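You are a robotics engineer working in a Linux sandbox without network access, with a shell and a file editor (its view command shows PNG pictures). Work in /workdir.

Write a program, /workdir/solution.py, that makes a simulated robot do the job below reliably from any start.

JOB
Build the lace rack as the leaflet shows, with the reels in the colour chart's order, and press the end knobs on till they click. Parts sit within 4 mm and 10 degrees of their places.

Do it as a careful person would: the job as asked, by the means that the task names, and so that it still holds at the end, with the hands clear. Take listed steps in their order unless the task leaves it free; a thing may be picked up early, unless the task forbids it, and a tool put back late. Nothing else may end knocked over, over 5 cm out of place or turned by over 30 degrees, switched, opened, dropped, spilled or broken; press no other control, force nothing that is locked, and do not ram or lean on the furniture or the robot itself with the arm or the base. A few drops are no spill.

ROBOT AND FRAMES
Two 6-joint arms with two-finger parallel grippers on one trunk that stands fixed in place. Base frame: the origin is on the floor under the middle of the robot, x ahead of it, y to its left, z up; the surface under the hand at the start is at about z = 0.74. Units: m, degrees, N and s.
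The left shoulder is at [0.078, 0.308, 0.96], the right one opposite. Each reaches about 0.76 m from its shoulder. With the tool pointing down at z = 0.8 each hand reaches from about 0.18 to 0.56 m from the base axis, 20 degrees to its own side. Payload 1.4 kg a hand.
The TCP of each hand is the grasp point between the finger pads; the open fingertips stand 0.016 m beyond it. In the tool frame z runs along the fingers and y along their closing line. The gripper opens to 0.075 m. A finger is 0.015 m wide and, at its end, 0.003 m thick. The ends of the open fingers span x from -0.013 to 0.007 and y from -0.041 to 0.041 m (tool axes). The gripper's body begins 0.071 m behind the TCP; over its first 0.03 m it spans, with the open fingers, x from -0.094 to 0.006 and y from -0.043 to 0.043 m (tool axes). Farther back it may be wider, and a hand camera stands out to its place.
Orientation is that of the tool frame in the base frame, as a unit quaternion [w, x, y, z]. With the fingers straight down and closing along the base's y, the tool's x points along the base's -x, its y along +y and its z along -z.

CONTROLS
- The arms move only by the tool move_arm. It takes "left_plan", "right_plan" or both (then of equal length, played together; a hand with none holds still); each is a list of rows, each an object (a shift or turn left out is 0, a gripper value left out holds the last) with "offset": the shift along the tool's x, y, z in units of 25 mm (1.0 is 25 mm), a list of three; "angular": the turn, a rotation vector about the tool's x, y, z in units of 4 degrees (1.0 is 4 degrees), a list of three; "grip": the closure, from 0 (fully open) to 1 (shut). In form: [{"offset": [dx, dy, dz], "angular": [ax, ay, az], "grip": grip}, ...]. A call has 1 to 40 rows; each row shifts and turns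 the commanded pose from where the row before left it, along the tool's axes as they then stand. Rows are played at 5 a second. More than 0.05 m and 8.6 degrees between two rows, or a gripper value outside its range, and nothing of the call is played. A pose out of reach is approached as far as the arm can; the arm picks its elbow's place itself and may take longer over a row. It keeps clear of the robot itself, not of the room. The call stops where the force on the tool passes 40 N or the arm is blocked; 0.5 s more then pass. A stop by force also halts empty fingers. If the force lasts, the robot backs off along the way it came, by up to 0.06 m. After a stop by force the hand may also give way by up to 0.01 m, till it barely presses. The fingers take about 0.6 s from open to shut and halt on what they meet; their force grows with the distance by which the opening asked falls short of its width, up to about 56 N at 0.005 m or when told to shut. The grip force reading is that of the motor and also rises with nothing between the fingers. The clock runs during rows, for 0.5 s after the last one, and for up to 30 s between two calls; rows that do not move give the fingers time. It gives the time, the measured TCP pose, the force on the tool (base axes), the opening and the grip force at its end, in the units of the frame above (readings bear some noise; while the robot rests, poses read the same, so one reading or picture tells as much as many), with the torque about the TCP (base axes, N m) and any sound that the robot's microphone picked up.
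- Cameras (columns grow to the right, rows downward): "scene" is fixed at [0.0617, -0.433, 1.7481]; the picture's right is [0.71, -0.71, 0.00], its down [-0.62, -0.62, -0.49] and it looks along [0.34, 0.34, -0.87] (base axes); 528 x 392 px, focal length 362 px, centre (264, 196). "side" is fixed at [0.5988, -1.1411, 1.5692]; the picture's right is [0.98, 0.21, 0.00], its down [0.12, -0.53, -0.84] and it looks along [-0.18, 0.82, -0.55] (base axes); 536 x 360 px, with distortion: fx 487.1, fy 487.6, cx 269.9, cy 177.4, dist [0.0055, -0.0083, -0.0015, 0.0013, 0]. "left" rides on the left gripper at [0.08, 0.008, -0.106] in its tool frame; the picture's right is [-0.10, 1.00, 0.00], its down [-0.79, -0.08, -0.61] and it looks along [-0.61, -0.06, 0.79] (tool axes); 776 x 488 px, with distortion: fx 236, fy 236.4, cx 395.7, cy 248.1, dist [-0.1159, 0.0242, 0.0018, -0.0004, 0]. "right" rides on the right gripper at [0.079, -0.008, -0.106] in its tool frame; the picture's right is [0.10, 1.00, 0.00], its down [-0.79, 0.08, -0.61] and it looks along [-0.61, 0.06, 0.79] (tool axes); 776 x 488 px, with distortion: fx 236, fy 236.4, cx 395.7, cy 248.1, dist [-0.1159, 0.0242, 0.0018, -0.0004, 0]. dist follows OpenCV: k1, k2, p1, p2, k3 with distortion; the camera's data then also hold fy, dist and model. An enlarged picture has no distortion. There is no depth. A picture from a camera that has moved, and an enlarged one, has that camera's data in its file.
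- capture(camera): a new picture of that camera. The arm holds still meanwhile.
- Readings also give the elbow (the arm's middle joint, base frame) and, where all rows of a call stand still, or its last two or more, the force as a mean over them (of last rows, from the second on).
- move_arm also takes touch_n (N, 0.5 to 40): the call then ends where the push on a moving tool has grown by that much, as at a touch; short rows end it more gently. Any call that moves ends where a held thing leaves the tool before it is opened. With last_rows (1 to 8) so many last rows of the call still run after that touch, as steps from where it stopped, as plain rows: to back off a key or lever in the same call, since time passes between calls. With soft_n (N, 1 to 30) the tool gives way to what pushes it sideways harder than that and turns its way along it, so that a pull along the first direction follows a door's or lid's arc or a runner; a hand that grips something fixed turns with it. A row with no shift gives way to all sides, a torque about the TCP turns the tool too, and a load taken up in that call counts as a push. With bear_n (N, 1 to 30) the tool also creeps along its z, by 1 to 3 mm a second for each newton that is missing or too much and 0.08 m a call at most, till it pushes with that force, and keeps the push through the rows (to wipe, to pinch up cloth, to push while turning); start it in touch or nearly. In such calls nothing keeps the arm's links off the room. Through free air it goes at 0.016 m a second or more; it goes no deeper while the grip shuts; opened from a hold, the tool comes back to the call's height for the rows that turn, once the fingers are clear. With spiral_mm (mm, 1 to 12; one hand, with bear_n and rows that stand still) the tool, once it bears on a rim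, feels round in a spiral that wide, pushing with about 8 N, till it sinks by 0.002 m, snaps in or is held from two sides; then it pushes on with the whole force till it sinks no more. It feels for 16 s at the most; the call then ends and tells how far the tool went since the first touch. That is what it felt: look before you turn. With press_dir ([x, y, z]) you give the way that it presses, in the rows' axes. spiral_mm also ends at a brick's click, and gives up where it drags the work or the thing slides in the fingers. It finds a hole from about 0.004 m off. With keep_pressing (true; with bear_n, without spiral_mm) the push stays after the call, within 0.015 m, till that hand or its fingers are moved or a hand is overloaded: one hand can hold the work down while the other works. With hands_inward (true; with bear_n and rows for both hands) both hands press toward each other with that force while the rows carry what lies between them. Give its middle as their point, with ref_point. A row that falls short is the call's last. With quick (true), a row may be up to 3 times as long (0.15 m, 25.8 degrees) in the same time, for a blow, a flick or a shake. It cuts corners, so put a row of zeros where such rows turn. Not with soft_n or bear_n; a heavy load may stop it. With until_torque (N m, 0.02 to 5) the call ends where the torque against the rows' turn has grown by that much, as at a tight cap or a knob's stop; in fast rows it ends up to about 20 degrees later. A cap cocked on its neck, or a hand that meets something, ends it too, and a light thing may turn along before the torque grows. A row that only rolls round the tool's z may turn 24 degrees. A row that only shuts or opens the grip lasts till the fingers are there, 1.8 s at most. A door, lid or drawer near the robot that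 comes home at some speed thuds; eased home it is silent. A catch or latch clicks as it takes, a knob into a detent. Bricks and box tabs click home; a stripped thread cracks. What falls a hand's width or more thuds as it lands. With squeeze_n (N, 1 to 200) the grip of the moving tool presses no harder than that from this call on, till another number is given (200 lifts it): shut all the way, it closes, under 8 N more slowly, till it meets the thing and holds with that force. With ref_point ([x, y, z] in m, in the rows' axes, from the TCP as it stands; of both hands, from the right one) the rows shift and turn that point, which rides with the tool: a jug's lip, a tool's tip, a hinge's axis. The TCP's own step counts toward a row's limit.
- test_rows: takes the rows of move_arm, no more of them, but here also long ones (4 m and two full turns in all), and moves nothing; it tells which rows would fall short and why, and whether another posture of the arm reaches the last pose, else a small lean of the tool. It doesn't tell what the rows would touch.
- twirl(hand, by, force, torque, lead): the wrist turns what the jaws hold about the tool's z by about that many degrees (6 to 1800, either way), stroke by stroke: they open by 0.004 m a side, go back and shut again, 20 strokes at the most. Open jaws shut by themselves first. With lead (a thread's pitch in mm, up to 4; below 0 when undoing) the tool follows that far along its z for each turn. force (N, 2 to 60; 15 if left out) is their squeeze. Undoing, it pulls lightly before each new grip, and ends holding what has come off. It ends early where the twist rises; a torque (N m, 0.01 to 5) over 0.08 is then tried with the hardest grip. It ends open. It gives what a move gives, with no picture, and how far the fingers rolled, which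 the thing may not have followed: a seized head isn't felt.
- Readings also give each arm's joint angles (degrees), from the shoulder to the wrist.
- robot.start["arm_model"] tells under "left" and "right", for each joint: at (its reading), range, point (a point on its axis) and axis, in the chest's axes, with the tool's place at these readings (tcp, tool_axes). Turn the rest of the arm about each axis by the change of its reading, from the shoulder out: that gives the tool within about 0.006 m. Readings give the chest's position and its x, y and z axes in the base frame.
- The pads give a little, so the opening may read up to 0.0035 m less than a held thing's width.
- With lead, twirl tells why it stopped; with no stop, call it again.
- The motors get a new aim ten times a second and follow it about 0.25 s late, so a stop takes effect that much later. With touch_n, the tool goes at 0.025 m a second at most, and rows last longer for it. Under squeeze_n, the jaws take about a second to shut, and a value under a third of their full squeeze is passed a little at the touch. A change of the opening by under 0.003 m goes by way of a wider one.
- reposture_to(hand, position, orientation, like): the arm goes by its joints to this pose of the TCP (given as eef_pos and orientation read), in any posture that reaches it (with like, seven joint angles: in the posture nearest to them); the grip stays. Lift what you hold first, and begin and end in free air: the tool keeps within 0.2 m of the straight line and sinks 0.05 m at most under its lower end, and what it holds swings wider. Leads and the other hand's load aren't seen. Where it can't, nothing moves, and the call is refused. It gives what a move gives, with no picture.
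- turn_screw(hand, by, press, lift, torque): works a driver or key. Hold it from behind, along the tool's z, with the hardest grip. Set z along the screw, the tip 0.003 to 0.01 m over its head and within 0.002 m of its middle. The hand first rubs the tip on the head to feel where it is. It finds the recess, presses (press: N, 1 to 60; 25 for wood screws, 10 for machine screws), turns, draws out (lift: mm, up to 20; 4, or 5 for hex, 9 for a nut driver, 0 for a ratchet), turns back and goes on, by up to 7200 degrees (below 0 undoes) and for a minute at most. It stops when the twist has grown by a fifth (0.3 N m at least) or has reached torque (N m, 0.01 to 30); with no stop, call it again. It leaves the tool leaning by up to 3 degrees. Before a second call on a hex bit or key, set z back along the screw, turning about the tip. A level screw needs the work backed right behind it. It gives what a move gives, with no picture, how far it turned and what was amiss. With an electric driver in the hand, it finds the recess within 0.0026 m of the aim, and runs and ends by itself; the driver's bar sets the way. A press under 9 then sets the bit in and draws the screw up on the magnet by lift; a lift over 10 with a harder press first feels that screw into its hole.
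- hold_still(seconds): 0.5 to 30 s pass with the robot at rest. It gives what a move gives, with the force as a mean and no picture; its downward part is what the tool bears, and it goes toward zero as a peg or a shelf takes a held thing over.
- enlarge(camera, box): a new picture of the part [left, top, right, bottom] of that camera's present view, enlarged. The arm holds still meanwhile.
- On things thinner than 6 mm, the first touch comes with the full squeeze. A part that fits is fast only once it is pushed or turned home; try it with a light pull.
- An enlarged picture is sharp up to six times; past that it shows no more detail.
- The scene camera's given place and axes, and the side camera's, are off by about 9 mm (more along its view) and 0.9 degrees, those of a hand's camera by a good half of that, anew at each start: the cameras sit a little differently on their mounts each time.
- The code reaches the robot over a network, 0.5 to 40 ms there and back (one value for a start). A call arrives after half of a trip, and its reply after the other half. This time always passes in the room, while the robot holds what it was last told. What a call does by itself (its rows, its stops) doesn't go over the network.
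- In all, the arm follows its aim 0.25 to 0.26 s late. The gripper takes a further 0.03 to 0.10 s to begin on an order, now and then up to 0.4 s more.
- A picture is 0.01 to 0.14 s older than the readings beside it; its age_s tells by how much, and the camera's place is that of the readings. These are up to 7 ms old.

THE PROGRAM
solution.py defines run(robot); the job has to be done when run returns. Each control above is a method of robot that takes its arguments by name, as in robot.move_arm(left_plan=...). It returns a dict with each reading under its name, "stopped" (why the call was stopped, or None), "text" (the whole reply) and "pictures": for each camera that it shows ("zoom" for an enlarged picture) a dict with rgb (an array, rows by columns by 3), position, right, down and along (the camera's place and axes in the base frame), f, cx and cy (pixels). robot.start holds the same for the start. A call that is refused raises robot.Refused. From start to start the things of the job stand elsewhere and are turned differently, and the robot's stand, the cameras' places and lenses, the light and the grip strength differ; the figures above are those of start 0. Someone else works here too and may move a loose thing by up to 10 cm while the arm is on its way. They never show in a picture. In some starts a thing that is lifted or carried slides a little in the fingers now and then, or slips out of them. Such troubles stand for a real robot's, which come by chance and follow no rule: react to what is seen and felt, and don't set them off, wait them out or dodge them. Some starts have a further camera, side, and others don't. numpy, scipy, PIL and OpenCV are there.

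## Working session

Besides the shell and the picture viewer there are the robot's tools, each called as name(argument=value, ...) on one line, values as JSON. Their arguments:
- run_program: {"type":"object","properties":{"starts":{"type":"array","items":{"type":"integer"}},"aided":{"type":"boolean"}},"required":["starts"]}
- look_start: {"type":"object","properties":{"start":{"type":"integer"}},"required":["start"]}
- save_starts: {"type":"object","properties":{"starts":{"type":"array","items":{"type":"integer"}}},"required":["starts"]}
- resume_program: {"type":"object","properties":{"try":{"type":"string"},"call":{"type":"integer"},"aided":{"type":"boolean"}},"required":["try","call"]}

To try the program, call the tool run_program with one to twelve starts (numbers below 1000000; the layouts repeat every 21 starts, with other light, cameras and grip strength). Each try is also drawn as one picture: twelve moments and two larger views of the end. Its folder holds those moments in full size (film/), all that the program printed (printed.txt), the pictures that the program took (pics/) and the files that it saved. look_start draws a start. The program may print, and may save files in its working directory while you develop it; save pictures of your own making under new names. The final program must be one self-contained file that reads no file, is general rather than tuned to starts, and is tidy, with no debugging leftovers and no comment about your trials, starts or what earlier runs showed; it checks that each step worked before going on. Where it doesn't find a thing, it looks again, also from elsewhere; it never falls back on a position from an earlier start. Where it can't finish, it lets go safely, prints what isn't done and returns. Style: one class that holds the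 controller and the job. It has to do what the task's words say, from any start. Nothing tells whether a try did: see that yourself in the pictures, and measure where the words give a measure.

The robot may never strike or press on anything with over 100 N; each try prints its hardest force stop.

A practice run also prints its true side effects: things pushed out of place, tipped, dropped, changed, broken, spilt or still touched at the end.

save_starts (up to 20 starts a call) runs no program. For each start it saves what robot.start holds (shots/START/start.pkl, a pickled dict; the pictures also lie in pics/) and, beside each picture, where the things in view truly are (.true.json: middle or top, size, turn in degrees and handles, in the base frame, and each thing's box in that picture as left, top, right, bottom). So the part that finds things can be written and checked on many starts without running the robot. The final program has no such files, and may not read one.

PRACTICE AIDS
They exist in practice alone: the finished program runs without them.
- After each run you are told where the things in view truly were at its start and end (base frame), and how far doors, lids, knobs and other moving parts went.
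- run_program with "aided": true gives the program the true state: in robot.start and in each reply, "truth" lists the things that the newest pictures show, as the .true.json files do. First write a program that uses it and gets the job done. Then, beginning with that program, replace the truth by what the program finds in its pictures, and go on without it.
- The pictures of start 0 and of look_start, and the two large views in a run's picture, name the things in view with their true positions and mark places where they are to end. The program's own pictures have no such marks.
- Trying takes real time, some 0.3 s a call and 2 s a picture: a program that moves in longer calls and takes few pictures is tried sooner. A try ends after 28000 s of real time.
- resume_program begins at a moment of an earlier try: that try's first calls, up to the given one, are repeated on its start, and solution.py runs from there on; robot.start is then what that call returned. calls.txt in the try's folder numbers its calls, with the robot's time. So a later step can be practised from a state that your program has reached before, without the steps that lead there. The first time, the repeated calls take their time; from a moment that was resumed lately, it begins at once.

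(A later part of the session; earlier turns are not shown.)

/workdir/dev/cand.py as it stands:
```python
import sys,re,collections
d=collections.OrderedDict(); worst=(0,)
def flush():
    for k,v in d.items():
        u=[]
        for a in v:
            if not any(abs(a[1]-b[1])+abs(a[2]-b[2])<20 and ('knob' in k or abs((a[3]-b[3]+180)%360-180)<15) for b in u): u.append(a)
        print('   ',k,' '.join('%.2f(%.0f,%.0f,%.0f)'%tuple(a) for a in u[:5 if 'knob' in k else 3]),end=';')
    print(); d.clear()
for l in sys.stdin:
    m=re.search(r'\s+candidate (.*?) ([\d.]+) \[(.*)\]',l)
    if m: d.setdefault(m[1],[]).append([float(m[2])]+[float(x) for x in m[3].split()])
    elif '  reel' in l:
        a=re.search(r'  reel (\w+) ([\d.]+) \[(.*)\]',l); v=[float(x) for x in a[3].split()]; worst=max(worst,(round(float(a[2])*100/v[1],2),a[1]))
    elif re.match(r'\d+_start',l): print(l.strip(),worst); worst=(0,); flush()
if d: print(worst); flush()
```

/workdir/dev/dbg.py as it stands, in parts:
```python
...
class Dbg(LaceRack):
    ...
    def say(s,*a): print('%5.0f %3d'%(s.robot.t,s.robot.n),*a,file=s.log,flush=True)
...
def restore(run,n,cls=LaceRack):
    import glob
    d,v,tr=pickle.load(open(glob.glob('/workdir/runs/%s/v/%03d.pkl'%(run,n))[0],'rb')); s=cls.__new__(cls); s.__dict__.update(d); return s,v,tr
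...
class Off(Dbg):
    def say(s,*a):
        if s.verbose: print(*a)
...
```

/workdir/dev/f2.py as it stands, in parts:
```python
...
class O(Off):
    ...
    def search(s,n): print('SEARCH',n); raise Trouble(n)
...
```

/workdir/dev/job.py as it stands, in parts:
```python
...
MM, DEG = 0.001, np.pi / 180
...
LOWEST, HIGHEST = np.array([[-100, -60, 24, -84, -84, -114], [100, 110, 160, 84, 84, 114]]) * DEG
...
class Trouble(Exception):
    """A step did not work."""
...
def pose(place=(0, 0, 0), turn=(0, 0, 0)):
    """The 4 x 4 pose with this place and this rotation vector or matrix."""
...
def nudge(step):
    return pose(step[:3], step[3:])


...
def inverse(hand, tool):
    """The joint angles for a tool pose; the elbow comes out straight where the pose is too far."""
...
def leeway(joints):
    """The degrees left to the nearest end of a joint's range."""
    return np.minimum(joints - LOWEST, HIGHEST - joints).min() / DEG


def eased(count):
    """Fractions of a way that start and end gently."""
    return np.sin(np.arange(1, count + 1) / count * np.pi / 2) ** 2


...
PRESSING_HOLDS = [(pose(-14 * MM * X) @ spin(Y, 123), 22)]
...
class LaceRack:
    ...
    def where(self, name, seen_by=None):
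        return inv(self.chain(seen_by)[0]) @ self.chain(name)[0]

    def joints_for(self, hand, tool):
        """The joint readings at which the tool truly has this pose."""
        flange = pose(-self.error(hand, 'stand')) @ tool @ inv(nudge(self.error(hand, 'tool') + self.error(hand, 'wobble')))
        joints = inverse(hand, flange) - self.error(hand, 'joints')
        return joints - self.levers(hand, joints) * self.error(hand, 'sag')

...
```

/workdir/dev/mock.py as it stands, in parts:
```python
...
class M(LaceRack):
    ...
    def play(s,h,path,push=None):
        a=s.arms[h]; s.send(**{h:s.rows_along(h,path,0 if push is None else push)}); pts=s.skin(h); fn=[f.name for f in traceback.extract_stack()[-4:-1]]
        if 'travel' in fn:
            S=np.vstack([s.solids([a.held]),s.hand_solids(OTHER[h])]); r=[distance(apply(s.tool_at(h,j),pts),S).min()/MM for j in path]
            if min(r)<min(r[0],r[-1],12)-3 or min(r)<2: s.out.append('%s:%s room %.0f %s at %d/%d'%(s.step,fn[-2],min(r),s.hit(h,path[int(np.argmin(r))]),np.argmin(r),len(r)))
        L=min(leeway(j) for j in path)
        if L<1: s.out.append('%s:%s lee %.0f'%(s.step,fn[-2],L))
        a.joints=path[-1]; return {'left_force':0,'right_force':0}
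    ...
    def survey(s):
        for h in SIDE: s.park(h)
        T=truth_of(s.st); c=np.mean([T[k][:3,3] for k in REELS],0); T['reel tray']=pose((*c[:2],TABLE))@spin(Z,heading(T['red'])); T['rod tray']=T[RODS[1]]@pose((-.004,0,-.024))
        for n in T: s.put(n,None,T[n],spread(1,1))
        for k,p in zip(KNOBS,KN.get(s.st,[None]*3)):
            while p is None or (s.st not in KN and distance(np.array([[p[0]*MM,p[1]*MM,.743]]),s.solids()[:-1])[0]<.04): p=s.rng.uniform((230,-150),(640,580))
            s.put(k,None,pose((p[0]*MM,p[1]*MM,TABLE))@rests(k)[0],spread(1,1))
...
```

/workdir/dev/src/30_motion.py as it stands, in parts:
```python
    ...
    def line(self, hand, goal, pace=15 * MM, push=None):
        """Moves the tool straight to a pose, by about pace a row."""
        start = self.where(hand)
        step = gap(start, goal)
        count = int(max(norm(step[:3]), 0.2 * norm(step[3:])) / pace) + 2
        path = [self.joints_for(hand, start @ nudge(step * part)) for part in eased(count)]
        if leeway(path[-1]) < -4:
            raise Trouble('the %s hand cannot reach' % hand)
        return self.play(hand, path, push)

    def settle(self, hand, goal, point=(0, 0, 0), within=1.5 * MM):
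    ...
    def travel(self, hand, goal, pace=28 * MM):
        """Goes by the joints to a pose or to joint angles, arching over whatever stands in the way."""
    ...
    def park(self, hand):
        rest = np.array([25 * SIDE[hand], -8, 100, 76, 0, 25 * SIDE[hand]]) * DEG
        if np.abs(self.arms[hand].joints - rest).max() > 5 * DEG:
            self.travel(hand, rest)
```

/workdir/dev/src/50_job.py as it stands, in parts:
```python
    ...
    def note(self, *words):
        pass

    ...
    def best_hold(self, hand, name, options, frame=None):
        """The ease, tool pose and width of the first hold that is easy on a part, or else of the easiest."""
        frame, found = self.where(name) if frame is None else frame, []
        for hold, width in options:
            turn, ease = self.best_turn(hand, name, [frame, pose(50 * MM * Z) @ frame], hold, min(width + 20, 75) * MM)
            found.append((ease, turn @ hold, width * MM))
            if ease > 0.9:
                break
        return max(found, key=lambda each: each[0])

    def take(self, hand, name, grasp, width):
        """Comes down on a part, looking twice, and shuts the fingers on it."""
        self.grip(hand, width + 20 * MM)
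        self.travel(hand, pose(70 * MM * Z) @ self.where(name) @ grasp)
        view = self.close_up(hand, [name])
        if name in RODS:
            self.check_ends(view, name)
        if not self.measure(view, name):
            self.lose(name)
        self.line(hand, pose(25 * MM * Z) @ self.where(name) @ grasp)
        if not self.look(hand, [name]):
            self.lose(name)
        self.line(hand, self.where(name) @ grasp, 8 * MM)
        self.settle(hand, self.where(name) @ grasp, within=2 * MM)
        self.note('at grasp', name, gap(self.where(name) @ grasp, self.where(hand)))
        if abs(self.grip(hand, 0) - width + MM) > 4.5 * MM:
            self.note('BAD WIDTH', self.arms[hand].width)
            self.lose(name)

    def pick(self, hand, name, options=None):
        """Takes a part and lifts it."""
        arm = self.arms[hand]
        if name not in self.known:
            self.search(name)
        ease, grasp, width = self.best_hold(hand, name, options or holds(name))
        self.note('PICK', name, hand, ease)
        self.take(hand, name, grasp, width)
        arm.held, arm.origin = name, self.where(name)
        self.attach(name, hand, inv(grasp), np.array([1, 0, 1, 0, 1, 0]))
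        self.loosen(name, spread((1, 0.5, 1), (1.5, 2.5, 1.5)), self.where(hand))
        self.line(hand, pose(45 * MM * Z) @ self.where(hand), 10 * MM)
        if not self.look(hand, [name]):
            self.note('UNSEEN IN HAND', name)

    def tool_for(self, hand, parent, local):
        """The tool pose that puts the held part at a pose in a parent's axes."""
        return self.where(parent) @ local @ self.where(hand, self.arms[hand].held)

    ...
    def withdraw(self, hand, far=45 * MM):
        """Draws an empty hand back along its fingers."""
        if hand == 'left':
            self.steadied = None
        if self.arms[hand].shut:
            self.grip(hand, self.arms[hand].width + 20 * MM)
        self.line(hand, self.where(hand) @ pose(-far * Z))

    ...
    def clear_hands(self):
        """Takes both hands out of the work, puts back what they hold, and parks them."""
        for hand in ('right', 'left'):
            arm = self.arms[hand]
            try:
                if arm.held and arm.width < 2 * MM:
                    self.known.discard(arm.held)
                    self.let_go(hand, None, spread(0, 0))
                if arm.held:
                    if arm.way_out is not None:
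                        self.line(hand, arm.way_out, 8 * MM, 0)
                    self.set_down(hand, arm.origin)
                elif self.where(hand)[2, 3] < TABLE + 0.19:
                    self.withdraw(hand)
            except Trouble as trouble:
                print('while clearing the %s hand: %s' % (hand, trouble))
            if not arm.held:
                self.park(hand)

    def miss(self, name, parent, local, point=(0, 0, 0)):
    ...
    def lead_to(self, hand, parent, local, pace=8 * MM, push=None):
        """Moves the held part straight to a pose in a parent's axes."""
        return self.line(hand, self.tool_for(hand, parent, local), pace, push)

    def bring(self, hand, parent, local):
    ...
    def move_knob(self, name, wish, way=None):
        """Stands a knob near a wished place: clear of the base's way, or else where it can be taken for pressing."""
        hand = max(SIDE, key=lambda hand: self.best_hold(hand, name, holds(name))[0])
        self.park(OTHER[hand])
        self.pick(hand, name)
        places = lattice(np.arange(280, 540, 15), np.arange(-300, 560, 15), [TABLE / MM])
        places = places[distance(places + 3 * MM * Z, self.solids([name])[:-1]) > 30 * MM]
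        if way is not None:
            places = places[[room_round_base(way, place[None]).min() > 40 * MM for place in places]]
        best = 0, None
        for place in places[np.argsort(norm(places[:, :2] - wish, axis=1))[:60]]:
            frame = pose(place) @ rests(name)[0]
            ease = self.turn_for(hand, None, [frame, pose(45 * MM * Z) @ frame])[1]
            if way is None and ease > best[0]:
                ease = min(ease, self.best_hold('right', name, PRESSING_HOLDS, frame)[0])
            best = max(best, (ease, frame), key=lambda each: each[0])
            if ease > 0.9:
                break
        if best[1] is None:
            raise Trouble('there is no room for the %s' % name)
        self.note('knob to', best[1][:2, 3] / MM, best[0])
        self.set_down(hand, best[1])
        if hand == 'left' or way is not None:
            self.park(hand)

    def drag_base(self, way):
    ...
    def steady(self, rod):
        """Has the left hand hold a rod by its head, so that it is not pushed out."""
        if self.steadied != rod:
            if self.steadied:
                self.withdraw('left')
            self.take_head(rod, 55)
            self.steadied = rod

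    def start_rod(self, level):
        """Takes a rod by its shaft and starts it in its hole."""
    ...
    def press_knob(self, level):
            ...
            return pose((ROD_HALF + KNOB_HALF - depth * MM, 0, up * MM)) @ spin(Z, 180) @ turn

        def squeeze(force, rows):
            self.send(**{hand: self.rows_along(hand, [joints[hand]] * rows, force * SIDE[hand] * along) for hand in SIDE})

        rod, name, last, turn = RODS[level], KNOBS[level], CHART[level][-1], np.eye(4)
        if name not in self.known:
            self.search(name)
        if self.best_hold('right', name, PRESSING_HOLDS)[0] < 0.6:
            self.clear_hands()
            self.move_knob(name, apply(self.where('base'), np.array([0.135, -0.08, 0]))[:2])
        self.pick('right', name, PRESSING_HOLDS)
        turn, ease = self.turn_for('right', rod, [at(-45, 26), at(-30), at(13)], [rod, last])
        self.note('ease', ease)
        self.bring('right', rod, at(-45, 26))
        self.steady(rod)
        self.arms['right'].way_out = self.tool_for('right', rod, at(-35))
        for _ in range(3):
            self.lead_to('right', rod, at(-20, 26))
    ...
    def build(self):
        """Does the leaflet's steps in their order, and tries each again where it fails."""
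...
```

```bash
cd /workdir/dev; python3 - <<'E'
p='src/50_job.py'; s=open(p).read()
s=s.replace("[frame, pose(50 * MM * Z) @ frame], hold","[frame, pose(65 * MM * Z) @ frame], hold")
s=s.replace("self.travel(hand, pose(70 * MM * Z) @ self.where(name) @ grasp)","self.travel(hand, pose(65 * MM * Z) @ self.where(name) @ grasp)")
s=s.replace('''        self.note('PICK', name, hand, ease)
''','''        self.note('PICK', name, hand, ease)
        if ease < -0.5:
            raise Trouble('the %s hand cannot get at the %s' % (hand, name))
''')
s=s.replace('''        return self.line(hand, self.tool_for(hand, parent, local), pace, push)
''','''        tool = self.tool_for(hand, parent, local)
        if leeway(self.joints_for(hand, tool)) < -4:
            raise Trouble('the %s hand cannot bring the %s to its place' % (hand, self.arms[hand].held))
        self.line(hand, tool, pace, push)
''')
s=s.replace('''        if self.best_hold('right', name, PRESSING_HOLDS)[0] < 0.6:
            self.clear_hands()
''','''        if self.best_hold('right', name, PRESSING_HOLDS)[0] < 0.6:
''')
s=s.replace('''        if name not in self.known:
            self.search(name)
        if self.best_hold('right', name, PRESSING''','''        if self.steadied:
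            self.withdraw('left')
        self.park('left')
        if name not in self.known:
            self.search(name)
        if self.best_hold('right', name, PRESSING''')
s=s.replace("        if hand == 'left' or way is not None:\n            self.park(hand)\n","        self.park(hand)\n")
open(p,'w').write(s)
p='src/30_motion.py'; s=open(p).read()
s=s.replace('''        path = [self.joints_for(hand, start @ nudge(step * part)) for part in eased(count)]
        if leeway(path[-1]) < -4:
            raise Trouble('the %s hand cannot reach' % hand)
        return self.play(hand, path, push)
''','''        path = [self.joints_for(hand, start @ nudge(step * part)) for part in eased(count)]
        return self.play(hand, np.clip(path, LOWEST - 2 * DEG, HIGHEST + 2 * DEG), push)
''')
open(p,'w').write(s)
E
python3 build.py; cat > ../solution.py <<'E'
import sys; sys.path.insert(0,'/workdir/dev')
from dbg import *
def run(robot):
    s=Dbg(robot)
    try: s.build()
    except Exception: s.say('CRASH',traceback.format_exc()); print(traceback.format_exc()[-600:])
E
(python3 mock.py '(5,8)' > /tmp/a.log 2>&1 & python3 mock.py '(14,19)' > /tmp/b.log 2>&1; wait); cat /tmp/a.log /tmp/b.log | grep -v "is built" | cut -c1-600
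```

```text
5 t 767 cpu 50 k280,255; upright:withdraw lee -2; upright:watch lee -2; k280,-60
8 t 669 cpu 35 k355,180; k295,-90
14 t 692 cpu 49 k280,-60
19 t 711 cpu 44 k295,-120
```

run_program(starts=[105,109,112,117], aided=true)

```text
start 105: the program ran to its end; ended at 1099 s after 740 calls; force stops 0; side effects: none; picture: runs/021_start105/film.png
truly, at the start (base frame, m): rack base middle [0.478, 0.057, 0.757], turned 29.0 degrees; stepped upright middle [0.452, 0.457, 0.824], turned -93.0 degrees; brass rod middle [0.445, 0.3, 0.764], turned 7.0 degrees; lace reel middle [0.572, -0.269, 0.776], turned 90.0 degrees; lace reel middle [0.573, -0.379, 0.776], turned 90.0 degrees; lace reel middle [0.392, -0.27, 0.776], turned 90.0 degrees; lace reel middle [0.393, -0.38, 0.776], turned 90.0 degrees; brass rod middle [0.501, 0.307, 0.764], turned -173.0 degrees; lace reel middle [0.392, -0.325, 0.776], turned 90.0 degrees; lace reel middle [0.482, -0.214, 0.776], turned 90.0 degrees; lace reel middle [0.482, -0.324, 0.776], turned 90.0 degrees; lace reel middle [0.483, -0.379, 0.776], turned 90.0 degrees; brass rod middle [0.554, 0.314, 0.764], turned 7.0 degrees; lace reel middle [0.392, -0.215, 0.776], turned 90.0 degrees; lace reel middle [0.572, -0.324, 0.776], turned 90.0 degrees; lace reel middle [0.482, -0.269, 0.776], turned 90.0 degrees
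truly, at the end (base frame, m): rack base middle [0.41, 0.042, 0.757], turned -89.0 degrees; stepped upright middle [0.409, 0.086, 0.837], turned -89.0 degrees; brass rod middle [0.336, 0.053, 0.818], turned 165.0 degrees; lace reel middle [0.336, 0.062, 0.817], turned 21.0 degrees; lace reel middle [0.336, 0.044, 0.816], turned 19.0 degrees; lace reel middle [0.337, 0.026, 0.814], turned 17.0 degrees; lace reel middle [0.339, 0.008, 0.812], turned 12.0 degrees; brass rod middle [0.411, 0.053, 0.853], turned 164.0 degrees; lace reel middle [0.411, 0.061, 0.852], turned 10.0 degrees; lace reel middle [0.411, 0.043, 0.85], turned 11.0 degrees; lace reel middle [0.412, 0.025, 0.849], turned 10.0 degrees; lace reel middle [0.413, 0.007, 0.847], turned 11.0 degrees; brass rod middle [0.486, 0.053, 0.888], turned 21.0 degrees; lace reel middle [0.486, 0.061, 0.887], turned 100.0 degrees; lace reel middle [0.487, 0.043, 0.886], turned 105.0 degrees; lace reel middle [0.488, 0.025, 0.884], turned 9.0 degrees
the upright: the arm stopped: stopped in row 4 (right hand): the held thing left the tool; the commanded pose is now the measured one
the upright: the base is not where it was
the third knob: the third knob is not where it was
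the third knob: the third knob is not where it was
The lace rack is built.

start 109: the program ran to its end; ended at 227 s after 98 calls; force stops 0; side effects: none; picture: runs/021_start109/film.png
truly, at the start (base frame, m): rack base middle [0.404, 0.132, 0.757], turned 85.0 degrees; stepped upright middle [0.496, 0.577, 0.824], turned -71.0 degrees; brass rod middle [0.453, 0.407, 0.764], turned -8.0 degrees; lace reel middle [0.533, -0.175, 0.776], turned 90.0 degrees; lace reel middle [0.531, -0.285, 0.776], turned 90.0 degrees; lace reel middle [0.353, -0.172, 0.776], turned 90.0 degrees; lace reel middle [0.351, -0.282, 0.776], turned 90.0 degrees; brass rod middle [0.509, 0.399, 0.764], turned 172.0 degrees; lace reel middle [0.352, -0.227, 0.776], turned 90.0 degrees; lace reel middle [0.443, -0.118, 0.776], turned 90.0 degrees; lace reel middle [0.442, -0.228, 0.776], turned 90.0 degrees; lace reel middle [0.441, -0.283, 0.776], turned 90.0 degrees; brass rod middle [0.562, 0.392, 0.764], turned -8.0 degrees; lace reel middle [0.353, -0.117, 0.776], turned 90.0 degrees; lace reel middle [0.532, -0.23, 0.776], turned 90.0 degrees; lace reel middle [0.443, -0.173, 0.776], turned 90.0 degrees
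truly, at the end (base frame, m): rack base middle [0.394, 0.098, 0.757], turned -55.0 degrees; stepped upright middle [0.496, 0.577, 0.824], turned -71.0 degrees; brass rod middle [0.453, 0.407, 0.764], turned -8.0 degrees; lace reel middle [0.533, -0.175, 0.776], turned 90.0 degrees; lace reel middle [0.531, -0.285, 0.776], turned 90.0 degrees; lace reel middle [0.353, -0.172, 0.776], turned 90.0 degrees; lace reel middle [0.351, -0.282, 0.776], turned 90.0 degrees; brass rod middle [0.509, 0.399, 0.764], turned 172.0 degrees; lace reel middle [0.352, -0.227, 0.776], turned 90.0 degrees; lace reel middle [0.443, -0.118, 0.776], turned 90.0 degrees; lace reel middle [0.442, -0.228, 0.776], turned 90.0 degrees; lace reel middle [0.441, -0.283, 0.776], turned 90.0 degrees; brass rod middle [0.562, 0.392, 0.764], turned -8.0 degrees; lace reel middle [0.353, -0.117, 0.776], turned 90.0 degrees; lace reel middle [0.532, -0.23, 0.776], turned 90.0 degrees; lace reel middle [0.443, -0.173, 0.776], turned 90.0 degrees
the upright: the arm stopped: stopped in row 6 (left hand): the held thing left the tool; the commanded pose is now the measured one
the upright: the base is not where it was
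the upright: the arm stopped: stopped in row 12 (right hand): the arm was blocked; the commanded pose is now the measured one
the upright: the arm stopped: stopped in row 8 (left hand): the held thing left the tool; the commanded pose is now the measured one
the upright: the base is not where it was
Not done: the upright, the low rod, the middle rod, the high rod, the red reel, the orange reel, the yellow reel, the green reel, the teal reel, the blue reel, the purple reel, the pink reel, the black reel, the white reel, the brown reel, the grey reel, the first knob, the second knob, the third knob

start 112: the program ran to its end; ended at 976 s after 688 calls; force stops 0; side effects: none; picture: runs/021_start112/film.png
truly, at the start (base frame, m): rack base middle [0.358, -0.05, 0.757], turned 178.0 degrees; stepped upright middle [0.475, 0.382, 0.824], turned -84.0 degrees; brass rod middle [0.349, 0.17, 0.764], turned -3.0 degrees; lace reel middle [0.483, -0.321, 0.776], turned 90.0 degrees; lace reel middle [0.498, -0.43, 0.776], turned 90.0 degrees; lace reel middle [0.305, -0.346, 0.776], turned 90.0 degrees; lace reel middle [0.32, -0.455, 0.776], turned 90.0 degrees; brass rod middle [0.405, 0.167, 0.764], turned 177.0 degrees; lace reel middle [0.312, -0.401, 0.776], turned 90.0 degrees; lace reel middle [0.386, -0.279, 0.776], turned 90.0 degrees; lace reel middle [0.402, -0.388, 0.776], turned 90.0 degrees; lace reel middle [0.409, -0.443, 0.776], turned 90.0 degrees; brass rod middle [0.459, 0.165, 0.764], turned -3.0 degrees; lace reel middle [0.297, -0.292, 0.776], turned 90.0 degrees; lace reel middle [0.491, -0.376, 0.776], turned 90.0 degrees; lace reel middle [0.394, -0.334, 0.776], turned 90.0 degrees
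truly, at the end (base frame, m): rack base middle [0.411, -0.037, 0.757], turned -106.0 degrees; stepped upright middle [0.423, 0.006, 0.837], turned -106.0 degrees; brass rod middle [0.341, -0.004, 0.818], turned 2.0 degrees; lace reel middle [0.343, 0.003, 0.817], turned 73.0 degrees; lace reel middle [0.338, -0.014, 0.815], turned 73.0 degrees; lace reel middle [0.334, -0.031, 0.814], turned 74.0 degrees; lace reel middle [0.329, -0.049, 0.812], turned 74.0 degrees; brass rod middle [0.414, -0.026, 0.853], turned 147.0 degrees; lace reel middle [0.416, -0.018, 0.852], turned -6.0 degrees; lace reel middle [0.411, -0.035, 0.85], turned -6.0 degrees; lace reel middle [0.407, -0.053, 0.849], turned 75.0 degrees; lace reel middle [0.402, -0.071, 0.847], turned 75.0 degrees; brass rod middle [0.487, -0.048, 0.888], turned 5.0 degrees; lace reel middle [0.489, -0.04, 0.887], turned -6.0 degrees; lace reel middle [0.485, -0.057, 0.885], turned 5.0 degrees; lace reel middle [0.481, -0.075, 0.884], turned -6.0 degrees
the low rod: the low rod does not go into its hole
the second knob: the second knob is not where it was
The lace rack is built.

start 117: the program ran to its end; ended at 434 s after 256 calls; force stops 0; side effects: none; picture: runs/021_start117/film.png
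truly, at the start (base frame, m): rack base middle [0.537, 0.052, 0.757], turned 5.0 degrees; stepped upright middle [0.488, 0.554, 0.824], turned -70.0 degrees; brass rod middle [0.583, 0.363, 0.764], turned 8.0 degrees; lace reel middle [0.575, -0.213, 0.776], turned 90.0 degrees; lace reel middle [0.612, -0.317, 0.776], turned 90.0 degrees; lace reel middle [0.405, -0.274, 0.776], turned 90.0 degrees; lace reel middle [0.443, -0.378, 0.776], turned 90.0 degrees; brass rod middle [0.639, 0.371, 0.764], turned -172.0 degrees; lace reel middle [0.424, -0.326, 0.776], turned 90.0 degrees; lace reel middle [0.472, -0.192, 0.776], turned 90.0 degrees; lace reel middle [0.509, -0.296, 0.776], turned 90.0 degrees; lace reel middle [0.527, -0.347, 0.776], turned 90.0 degrees; brass rod middle [0.692, 0.378, 0.764], turned 8.0 degrees; lace reel middle [0.387, -0.223, 0.776], turned 90.0 degrees; lace reel middle [0.593, -0.265, 0.776], turned 90.0 degrees; lace reel middle [0.49, -0.244, 0.776], turned 90.0 degrees
truly, at the end (base frame, m): rack base middle [0.412, 0.043, 0.757], turned -80.0 degrees; stepped upright middle [0.488, 0.554, 0.824], turned -70.0 degrees; brass rod middle [0.583, 0.363, 0.764], turned 8.0 degrees; lace reel middle [0.575, -0.213, 0.776], turned 90.0 degrees; lace reel middle [0.612, -0.317, 0.776], turned 90.0 degrees; lace reel middle [0.405, -0.274, 0.776], turned 90.0 degrees; lace reel middle [0.443, -0.378, 0.776], turned 90.0 degrees; brass rod middle [0.639, 0.371, 0.764], turned -172.0 degrees; lace reel middle [0.424, -0.326, 0.776], turned 90.0 degrees; lace reel middle [0.472, -0.192, 0.776], turned 90.0 degrees; lace reel middle [0.509, -0.296, 0.776], turned 90.0 degrees; lace reel middle [0.527, -0.347, 0.776], turned 90.0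 degrees; brass rod middle [0.692, 0.378, 0.764], turned 8.0 degrees; lace reel middle [0.387, -0.223, 0.776], turned 90.0 degrees; lace reel middle [0.593, -0.265, 0.776], turned 90.0 degrees; lace reel middle [0.49, -0.244, 0.776], turned 90.0 degrees
the upright: the base is not where it was
the upright: the base is not where it was
the upright: the base is not where it was
the upright: the base is not where it was
the upright: the base is not where it was
Not done: the upright, the low rod, the middle rod, the high rod, the red reel, the orange reel, the yellow reel, the green reel, the teal reel, the blue reel, the purple reel, the pink reel, the black reel, the white reel, the brown reel, the grey reel, the first knob, the second knob, the third knob
```

```bash
cd /workdir/runs; for r in 109 117; do echo == $r; grep -v "candidate\|  reel\|   pic" 021_start$r/trace.txt | head -42 | cut -c1-200; done
```

```text
== 109
    0   0 STEP finding the parts
   36  30 STEP the upright
   36  30 WAY 25 [411.8 127.2  83.5] [370.   70.  -97.5]
   36  30 DRAG left 19 25
   75  36 at grasp base [ 0.5  1.2  0.1  0.2  0.1 -0.5]
   79  38   dragged [ -1.1   2.5 -31.7] [ -1.8   4.3 -10.3] 7.2809 [-0.  -0.   2.4 -0.8  0.6  0. ] [8.1, -3.8, -13.7] 0.0124
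   82  39   dragged [ -1.8   4.3 -39.1] [-0.3  4.7 -8. ] 8.2957 [ 0.   0.   4.9 -1.1  0.7  0. ] [13.3, -7.8, -12.0] 0.0123
   85  40   dragged [ -0.3   4.7 -36.8] [ 1.   5.2 -7. ] 9.2019 [ 0.  -0.   6.5 -1.3  0.6  0. ] [8.5, -6.7, -7.0] 0.0125
   88  41   dragged [  1.    5.2 -35.8] [ 1.3  5.6 -5.9] 10.0046 [ 0.   0.   8.5 -1.3  0.4  0. ] [4.8, -5.9, -12.3] 0.0139
   91  42   dragged [  1.3  -4.4 -34.7] [ 1.8  1.5 -3.6] 10.4154 [-0.  -0.  10.4 -0.4  0.1  0. ] [5.1, -5.1, -7.8] 0.0161
   94  43   dragged [  1.8  -8.5 -32.4] [ 1.4  0.8 -4.8] 10.9547 [ 0.   0.  12.  -0.2 -0.3 -0. ] [4.2, -2.4, -7.7] 0.0185
   96  44   >> ['stopped in row 6 (left hand): the held thing left the tool; the commanded pose is now the measured one']
   96  44 TROUBLE the arm stopped: stopped in row 6 (left hand): the held thing left the tool; the commanded pose is now the measured one
  103  47 STEP the upright
  103  47 WAY 12 [424.3 100.2 -16.9] [370.   70.  -97.5]
  103  47 DRAG right 12 12
  113  50 TROUBLE the base is not where it was
  120  52 STEP the upright
  134  60 WAY 15 [407.3 114.1   8.1] [370.   70.  -97.5]
  134  60 DRAG right 15 15
  152  66 at grasp base [-0.7  1.3 -0.4 -0.   0.3  0.1]
  156  68   dragged [  2.7  -4.8 -30.6] [-0.1 -0.6 -5. ] 6.6058 [ 0.  -0.   4.5  0.3  0.2 -0. ] [3.4, 2.0, -12.6] 0.0151
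  159  69   dragged [ -0.1  -0.6 -33.8] [ 3.6  0.1 -5.5] 7.2663 [ 0.   0.   4.2 -0.4  0.8  0. ] [-1.8, -6.2, -7.8] 0.0177
  162  70   dragged [  3.6   0.1 -34.3] [ 5.1  1.  -5.4] 7.9698 [ 0.   0.   6.1 -0.8  1.3  0. ] [-2.0, -6.6, -8.8] 0.0188
  166  71   >> ['stops so far: 1', 'stopped in row 12 (right hand): the arm was blocked; the commanded pose is now the measured one']
  166  71 TROUBLE the arm stopped: stopped in row 12 (right hand): the arm was blocked; the commanded pose is now the measured one
  166  72   >> ['stops so far: 1']
  168  73   >> ['stops so far: 1']
  174  74   >> ['stops so far: 1']
  174  74 STEP the upright
  174  74 WAY 8 [402.9 107.8 -44.4] [370.   70.  -97.5]
  174  74 DRAG left 8 8
  178  75   >> ['stops so far: 1']
  179  76   >> ['stops so far: 1']
  183  77   >> ['stops so far: 1']
  185  79   >> ['stops so far: 1']
  186  81   >> ['stops so far: 1']
  186  81 at grasp base [ 0.7 -0.2 -1.3 -0.1  0.  -0. ]
  187  82   >> ['stops so far: 1']
  192  83   >> ['stops so far: 1']
  192  83   dragged [-14.1  -6.1 -64.6] [-4.  -3.1 -9.8] 7.2850 [ 0.   0.   4.5 -0.2  0.4  0. ] [-3.9, 2.3, -9.6] 0.0192
  195  84   >> ['stops so far: 1']
== 117
    0   0 STEP finding the parts
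   36  30 STEP the upright
   36  30 WAY 21 [539.2  53.5   5. ] [ 410.   10. -105.]
   36  30 PICK first knob left 1.4136
   74  36 at grasp first knob [-0.3  0.3  0.7  0.2  0.1 -0. ]
   78  39   SLID first knob
   78  39 knob to [340. 180.] 0.7786
   98  46 WAY 22 [539.   53.4   5. ] [390.   40.  -97.5]
   98  46 DRAG left 16 22
  112  52 at grasp base [-0.4 -0.2 -1.  -0.1 -0.1  0.1]
  114  54   dragged [-20.3  -3.   -9.6] [-10.1   6.   -2.7] 7.1254 [-0.   0.   4.1 -1.9 -1.  -0. ] [19.1, -5.5, -16.8] 0.0124
  116  55   dragged [-30.1   6.   -2.7] [-7.7  4.9  0.3] 8.1409 [ 0.   0.   3.7 -1.6 -0.9 -0. ] [9.6, -0.8, -11.0] 0.0124
  118  56   dragged [-27.7   4.9   0.3] [-8.   1.3 -1.8] 9.1073 [ 0.   0.   4.2 -1.5 -0.6 -0. ] [19.9, -5.0, -10.9] 0.0123
  120  57   dragged [-28.    1.3 -16.2] [-4.1  6.2 -1.6] 9.6513 [ 0.   0.   4.  -1.3 -0.1 -0. ] [13.8, -3.0, -10.1] 0.0117
  122  58   dragged [-24.1   6.2 -16. ] [-1.4  8.  -0.5] 10.0212 [ 0.  -0.   4.7 -1.2 -0.3 -0. ] [14.3, -4.2, -9.8] 0.0118
  124  59   dragged [-21.4   8.  -29.3] [ 2.2  8.7 -1.1] 10.1964 [ 0.  -0.   5.3 -1.6 -0.1 -0. ] [9.7, -7.1, -10.9] 0.0131
  127  60   dragged [ -7.8   8.7 -29.9] [ 0.7  6.3 -2.4] 10.6519 [ 0.   0.   6.6 -1.2 -0.3 -0. ] [5.4, -6.3, -11.1] 0.0154
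  129  61   dragged [  0.7   6.3 -16.8] [ 2.7  3.6 -2.7] 11.1155 [ 0.   0.   6.8 -1.1  0.2  0. ] [-7.8, -2.1, -7.3] 0.0171
  132  63   >> ["left hand out of reach, approached as far as the arm can: row 1 (row 1: the arm can't take that pose from this posture; short by 0.0 m and 5.0 degrees)"]
  139  66    truth base [408.  49. 757.] yaw -35.0 tilt 0 | belief-truth [ 0.5 -0.2  0.1] yaw -34.7
  139  66 WAY 9 [408.5  48.7 -34.7] [390.   40.  -97.5]
  139  66 DRAG left 9 9
  153  76 at grasp base [ 0.9  3.8  2.2 -1.3  0.1 -1. ]
  157  78   dragged [  2.5   0.6 -34.8] [-4.9  0.2 -7.9] 6.9044 [ 0.   0.   4.  -0.1 -0.6 -0. ] [-8.3, 2.4, -11.9] 0.0131
  160  79   dragged [ -4.9   0.2 -36.7] [-4.2 -0.5 -9. ] 8.0434 [ 0.   0.   5.2 -0.3 -0.3 -0. ] [-6.1, 3.2, -9.8] 0.0144
  164  80   dragged [ -4.2  -0.5 -37.8] [-3.3 -1.3 -8.7] 9.1260 [-0.   0.   7.3 -0.4 -0.5 -0. ] [-5.8, 2.8, -8.6] 0.0169
  167  81   dragged [-23.3 -11.3 -37.5] [-14.9  -9.3  -9. ] 11.2059 [ 0.   0.  11.6  1.   0.9 -0. ] [6.3, 5.2, -5.4] 0.0206
  168  82   dragged [-14.9  -9.3  -9. ] [-13.3  -7.5 -10.1] 13.3845 [ 0.   0.  13.7  0.8  0.6 -0. ] [14.0, 4.5, -3.9] 0.0194
  175  87 TROUBLE the base is not where it was
  179  88 STEP the upright
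  196  97 WAY 5 [420.2  52.5 -66.1] [390.   40.  -97.5]
  196  97 DRAG left 5 5
  215 106 at grasp base [ 0.1 -1.1  0.9  0.2  0.2 -0.5]
  218 108   dragged [ -9.5  -3.  -32.3] [-2.5  0.7 -9.4] 7.1503 [ 0.   0.   2.9 -0.8 -0.4 -0. ] [-2.6, 5.3, -12.6] 0.0149
  222 109   dragged [-22.5  -9.3 -38.2] [-13.4  -3.5 -10.5] 9.1000 [ 0.   0.   3.3  0.9  0.  -0. ] [3.4, 5.6, -9.9] 0.0177
  223 110   dragged [-13.4  -3.5 -10.5] [-9.4 -0.8 -8.3] 10.5924 [ 0.   0.   4.1  0.6 -0.1  0. ] [2.0, 8.3, -10.9] 0.0170
  226 112   >> ["left hand out of reach, approached as far as the arm can: row 1 (row 1: the arm can't take that pose from this posture; short by 0.0 m and 10.0 degrees)"]
  231 115    truth base [412.  43. 757.] yaw -80.0 tilt 0 | belief-truth [-0.  -2.1  0.1] yaw -80.6
  231 115 WAY 3 [412.   40.9 -80.6] [390.   40.  -97.5]
  231 115 DRAG left 3 3
  245 125 at grasp base [ -3.8 -11.  -14.9   0.9  -0.6 -10.1]
  246 126 BAD WIDTH 0.0001
```

```bash
cd /workdir/runs; sed -n 60,66p 021_start117/calls.txt | cut -c1-260; grep -n "out of reach" -c 021_*/trace.txt; cd ../dev; python3 - <<'E'
from dbg import *
for n in range(24,30):
    s,v,_=restore('021_start117',n); a=s.arms['left']; print(n,v.hand,(a.joints/DEG).round(),(inverse('left',a.command)/DEG).round(),(a.lead/DEG).mean(0))
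E
cd ../runs; for r in 105 112; do echo == $r; grep -E "TROUBLE|MISSED|UNSEEN|SLID|BAD|NO SNAP|knob to|knob at|heard|ends|home" 021_start$r/trace.txt | cut -c1-150; done
```

```text
60 127.1 s move_arm
61 129.0 s move_arm
62 130.4 s move_arm
63 131.8 s move_arm
64 133.9 s move_arm
65 138.6 s move_arm
66 138.6 s enlarge
021_start105/trace.txt:2
021_start109/trace.txt:0
021_start112/trace.txt:0
021_start117/trace.txt:46
24 left [-39.  11.  96.  59.  -2. -18.] [-39.  11.  96.  58.  -2. -14.] [-0.5  0.1 -0.6  0.5 -0.1  1.6]
25 left [-28.  35.  92.  54.   2. -92.] [-29.  36.  90.  54.   1. -88.] [-0.6  0.3 -0.9  0.8 -0.8  2.4]
26 left [-29.  39.  96.  47.   2. -92.] [-29.  40.  94.  48.   0. -87.] [-0.7  0.5 -1.7  1.1 -1.   3. ]
27 left [-38.  11.  96.  58.  -3. -15.] [-38.  10.  97.  58.  -3. -10.] [-0.7 -0.1 -0.3  0.1 -0.6  3. ]
28 left [-28.  24.  79.  69.  11.  50.] [-30.  25.  77.  71.  11.  54.] [-1.4  1.  -1.8  0.1 -0.4  3. ]
29 left [-36.  18.  86.  65.   0.  -8.] [-38.  17.  86.  65.  -0.  -4.] [-1.2  0.4 -1.   0.1 -0.3  3. ]
== 105
   98  45 TROUBLE the arm stopped: stopped in row 4 (right hand): the held thing left the tool; the commanded pose is now the measured one
  113  51 TROUBLE the base is not where it was
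  261 142   ends 0.6312 0.3910
  296 174 home [-0.8 -0.  -0.5  0.   0.8 -0.1]
  300 177   ends 0.6119 0.3872
  314 191   SLID middle rod
  335 209 home [-0.2 -0.2 -0.6 -0.   0.8 -0.2]
  339 212   ends 0.6301 0.3578
  373 243 home [ 0.2 -0.1 -0.7 -0.   1.3 -0. ]
  458 307   SLID yellow
  484 328   SLID green
  599 423   SLID pink
  708 523   SLID grey
  740 547 knob to [325. -90.] 1.1983
  790 575   SLID first knob
  797 580   >> ['heard: snap']
  808 587 knob at [ 99.5 -73.8  64.9]
  830 598 knob to [325. -90.] 0.7213
  897 635   >> ['heard: snap']
  909 642 knob at [100.1   3.9  96.9]
  950 663 knob to [325. -90.] 0.5365
  982 674 TROUBLE the third knob is not where it was
 1011 689 TROUBLE the third knob is not where it was
 1075 730   >> ['heard: snap']
 1087 737 knob at [ 89.9  77.9 135. ]
== 112
  151  88   ends 0.6123 0.3543
  164 100   SLID low rod
  169 104 MISSED HOLE
  177 112 MISSED HOLE
  180 114   SLID low rod
  185 120 MISSED HOLE
  194 128 MISSED HOLE
  196 129 TROUBLE the low rod does not go into its hole
  219 141   ends 0.5889 0.4225
  255 170 home [ 0.4 -0.2 -0.7 -0.   1.2 -0.1]
  258 173   ends 0.5810 0.4938
  296 208 home [ 0.3 -0.1 -0.6 -0.   1.2  0. ]
  299 211   ends 0.5817 0.4907
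  332 240 home [ 0.1  0.4 -0.9 -0.   1.6  0.8]
  436 319   SLID green
  695 531 knob to [ 280. -150.] 1.1808
  755 565   >> ['heard: snap']
  767 572 knob at [ 99.6 -75.9  63.4]
  787 583 knob to [ 280. -150.] 0.9897
  802 590 TROUBLE the second knob is not where it was
  866 627   >> ['heard: snap']
  877 634 knob at [101.6   0.4  97.9]
  900 647 knob to [ 280. -150.] 1.0188
  954 678   >> ['heard: snap']
  965 685 knob at [101.6  78.8 133.4]
```

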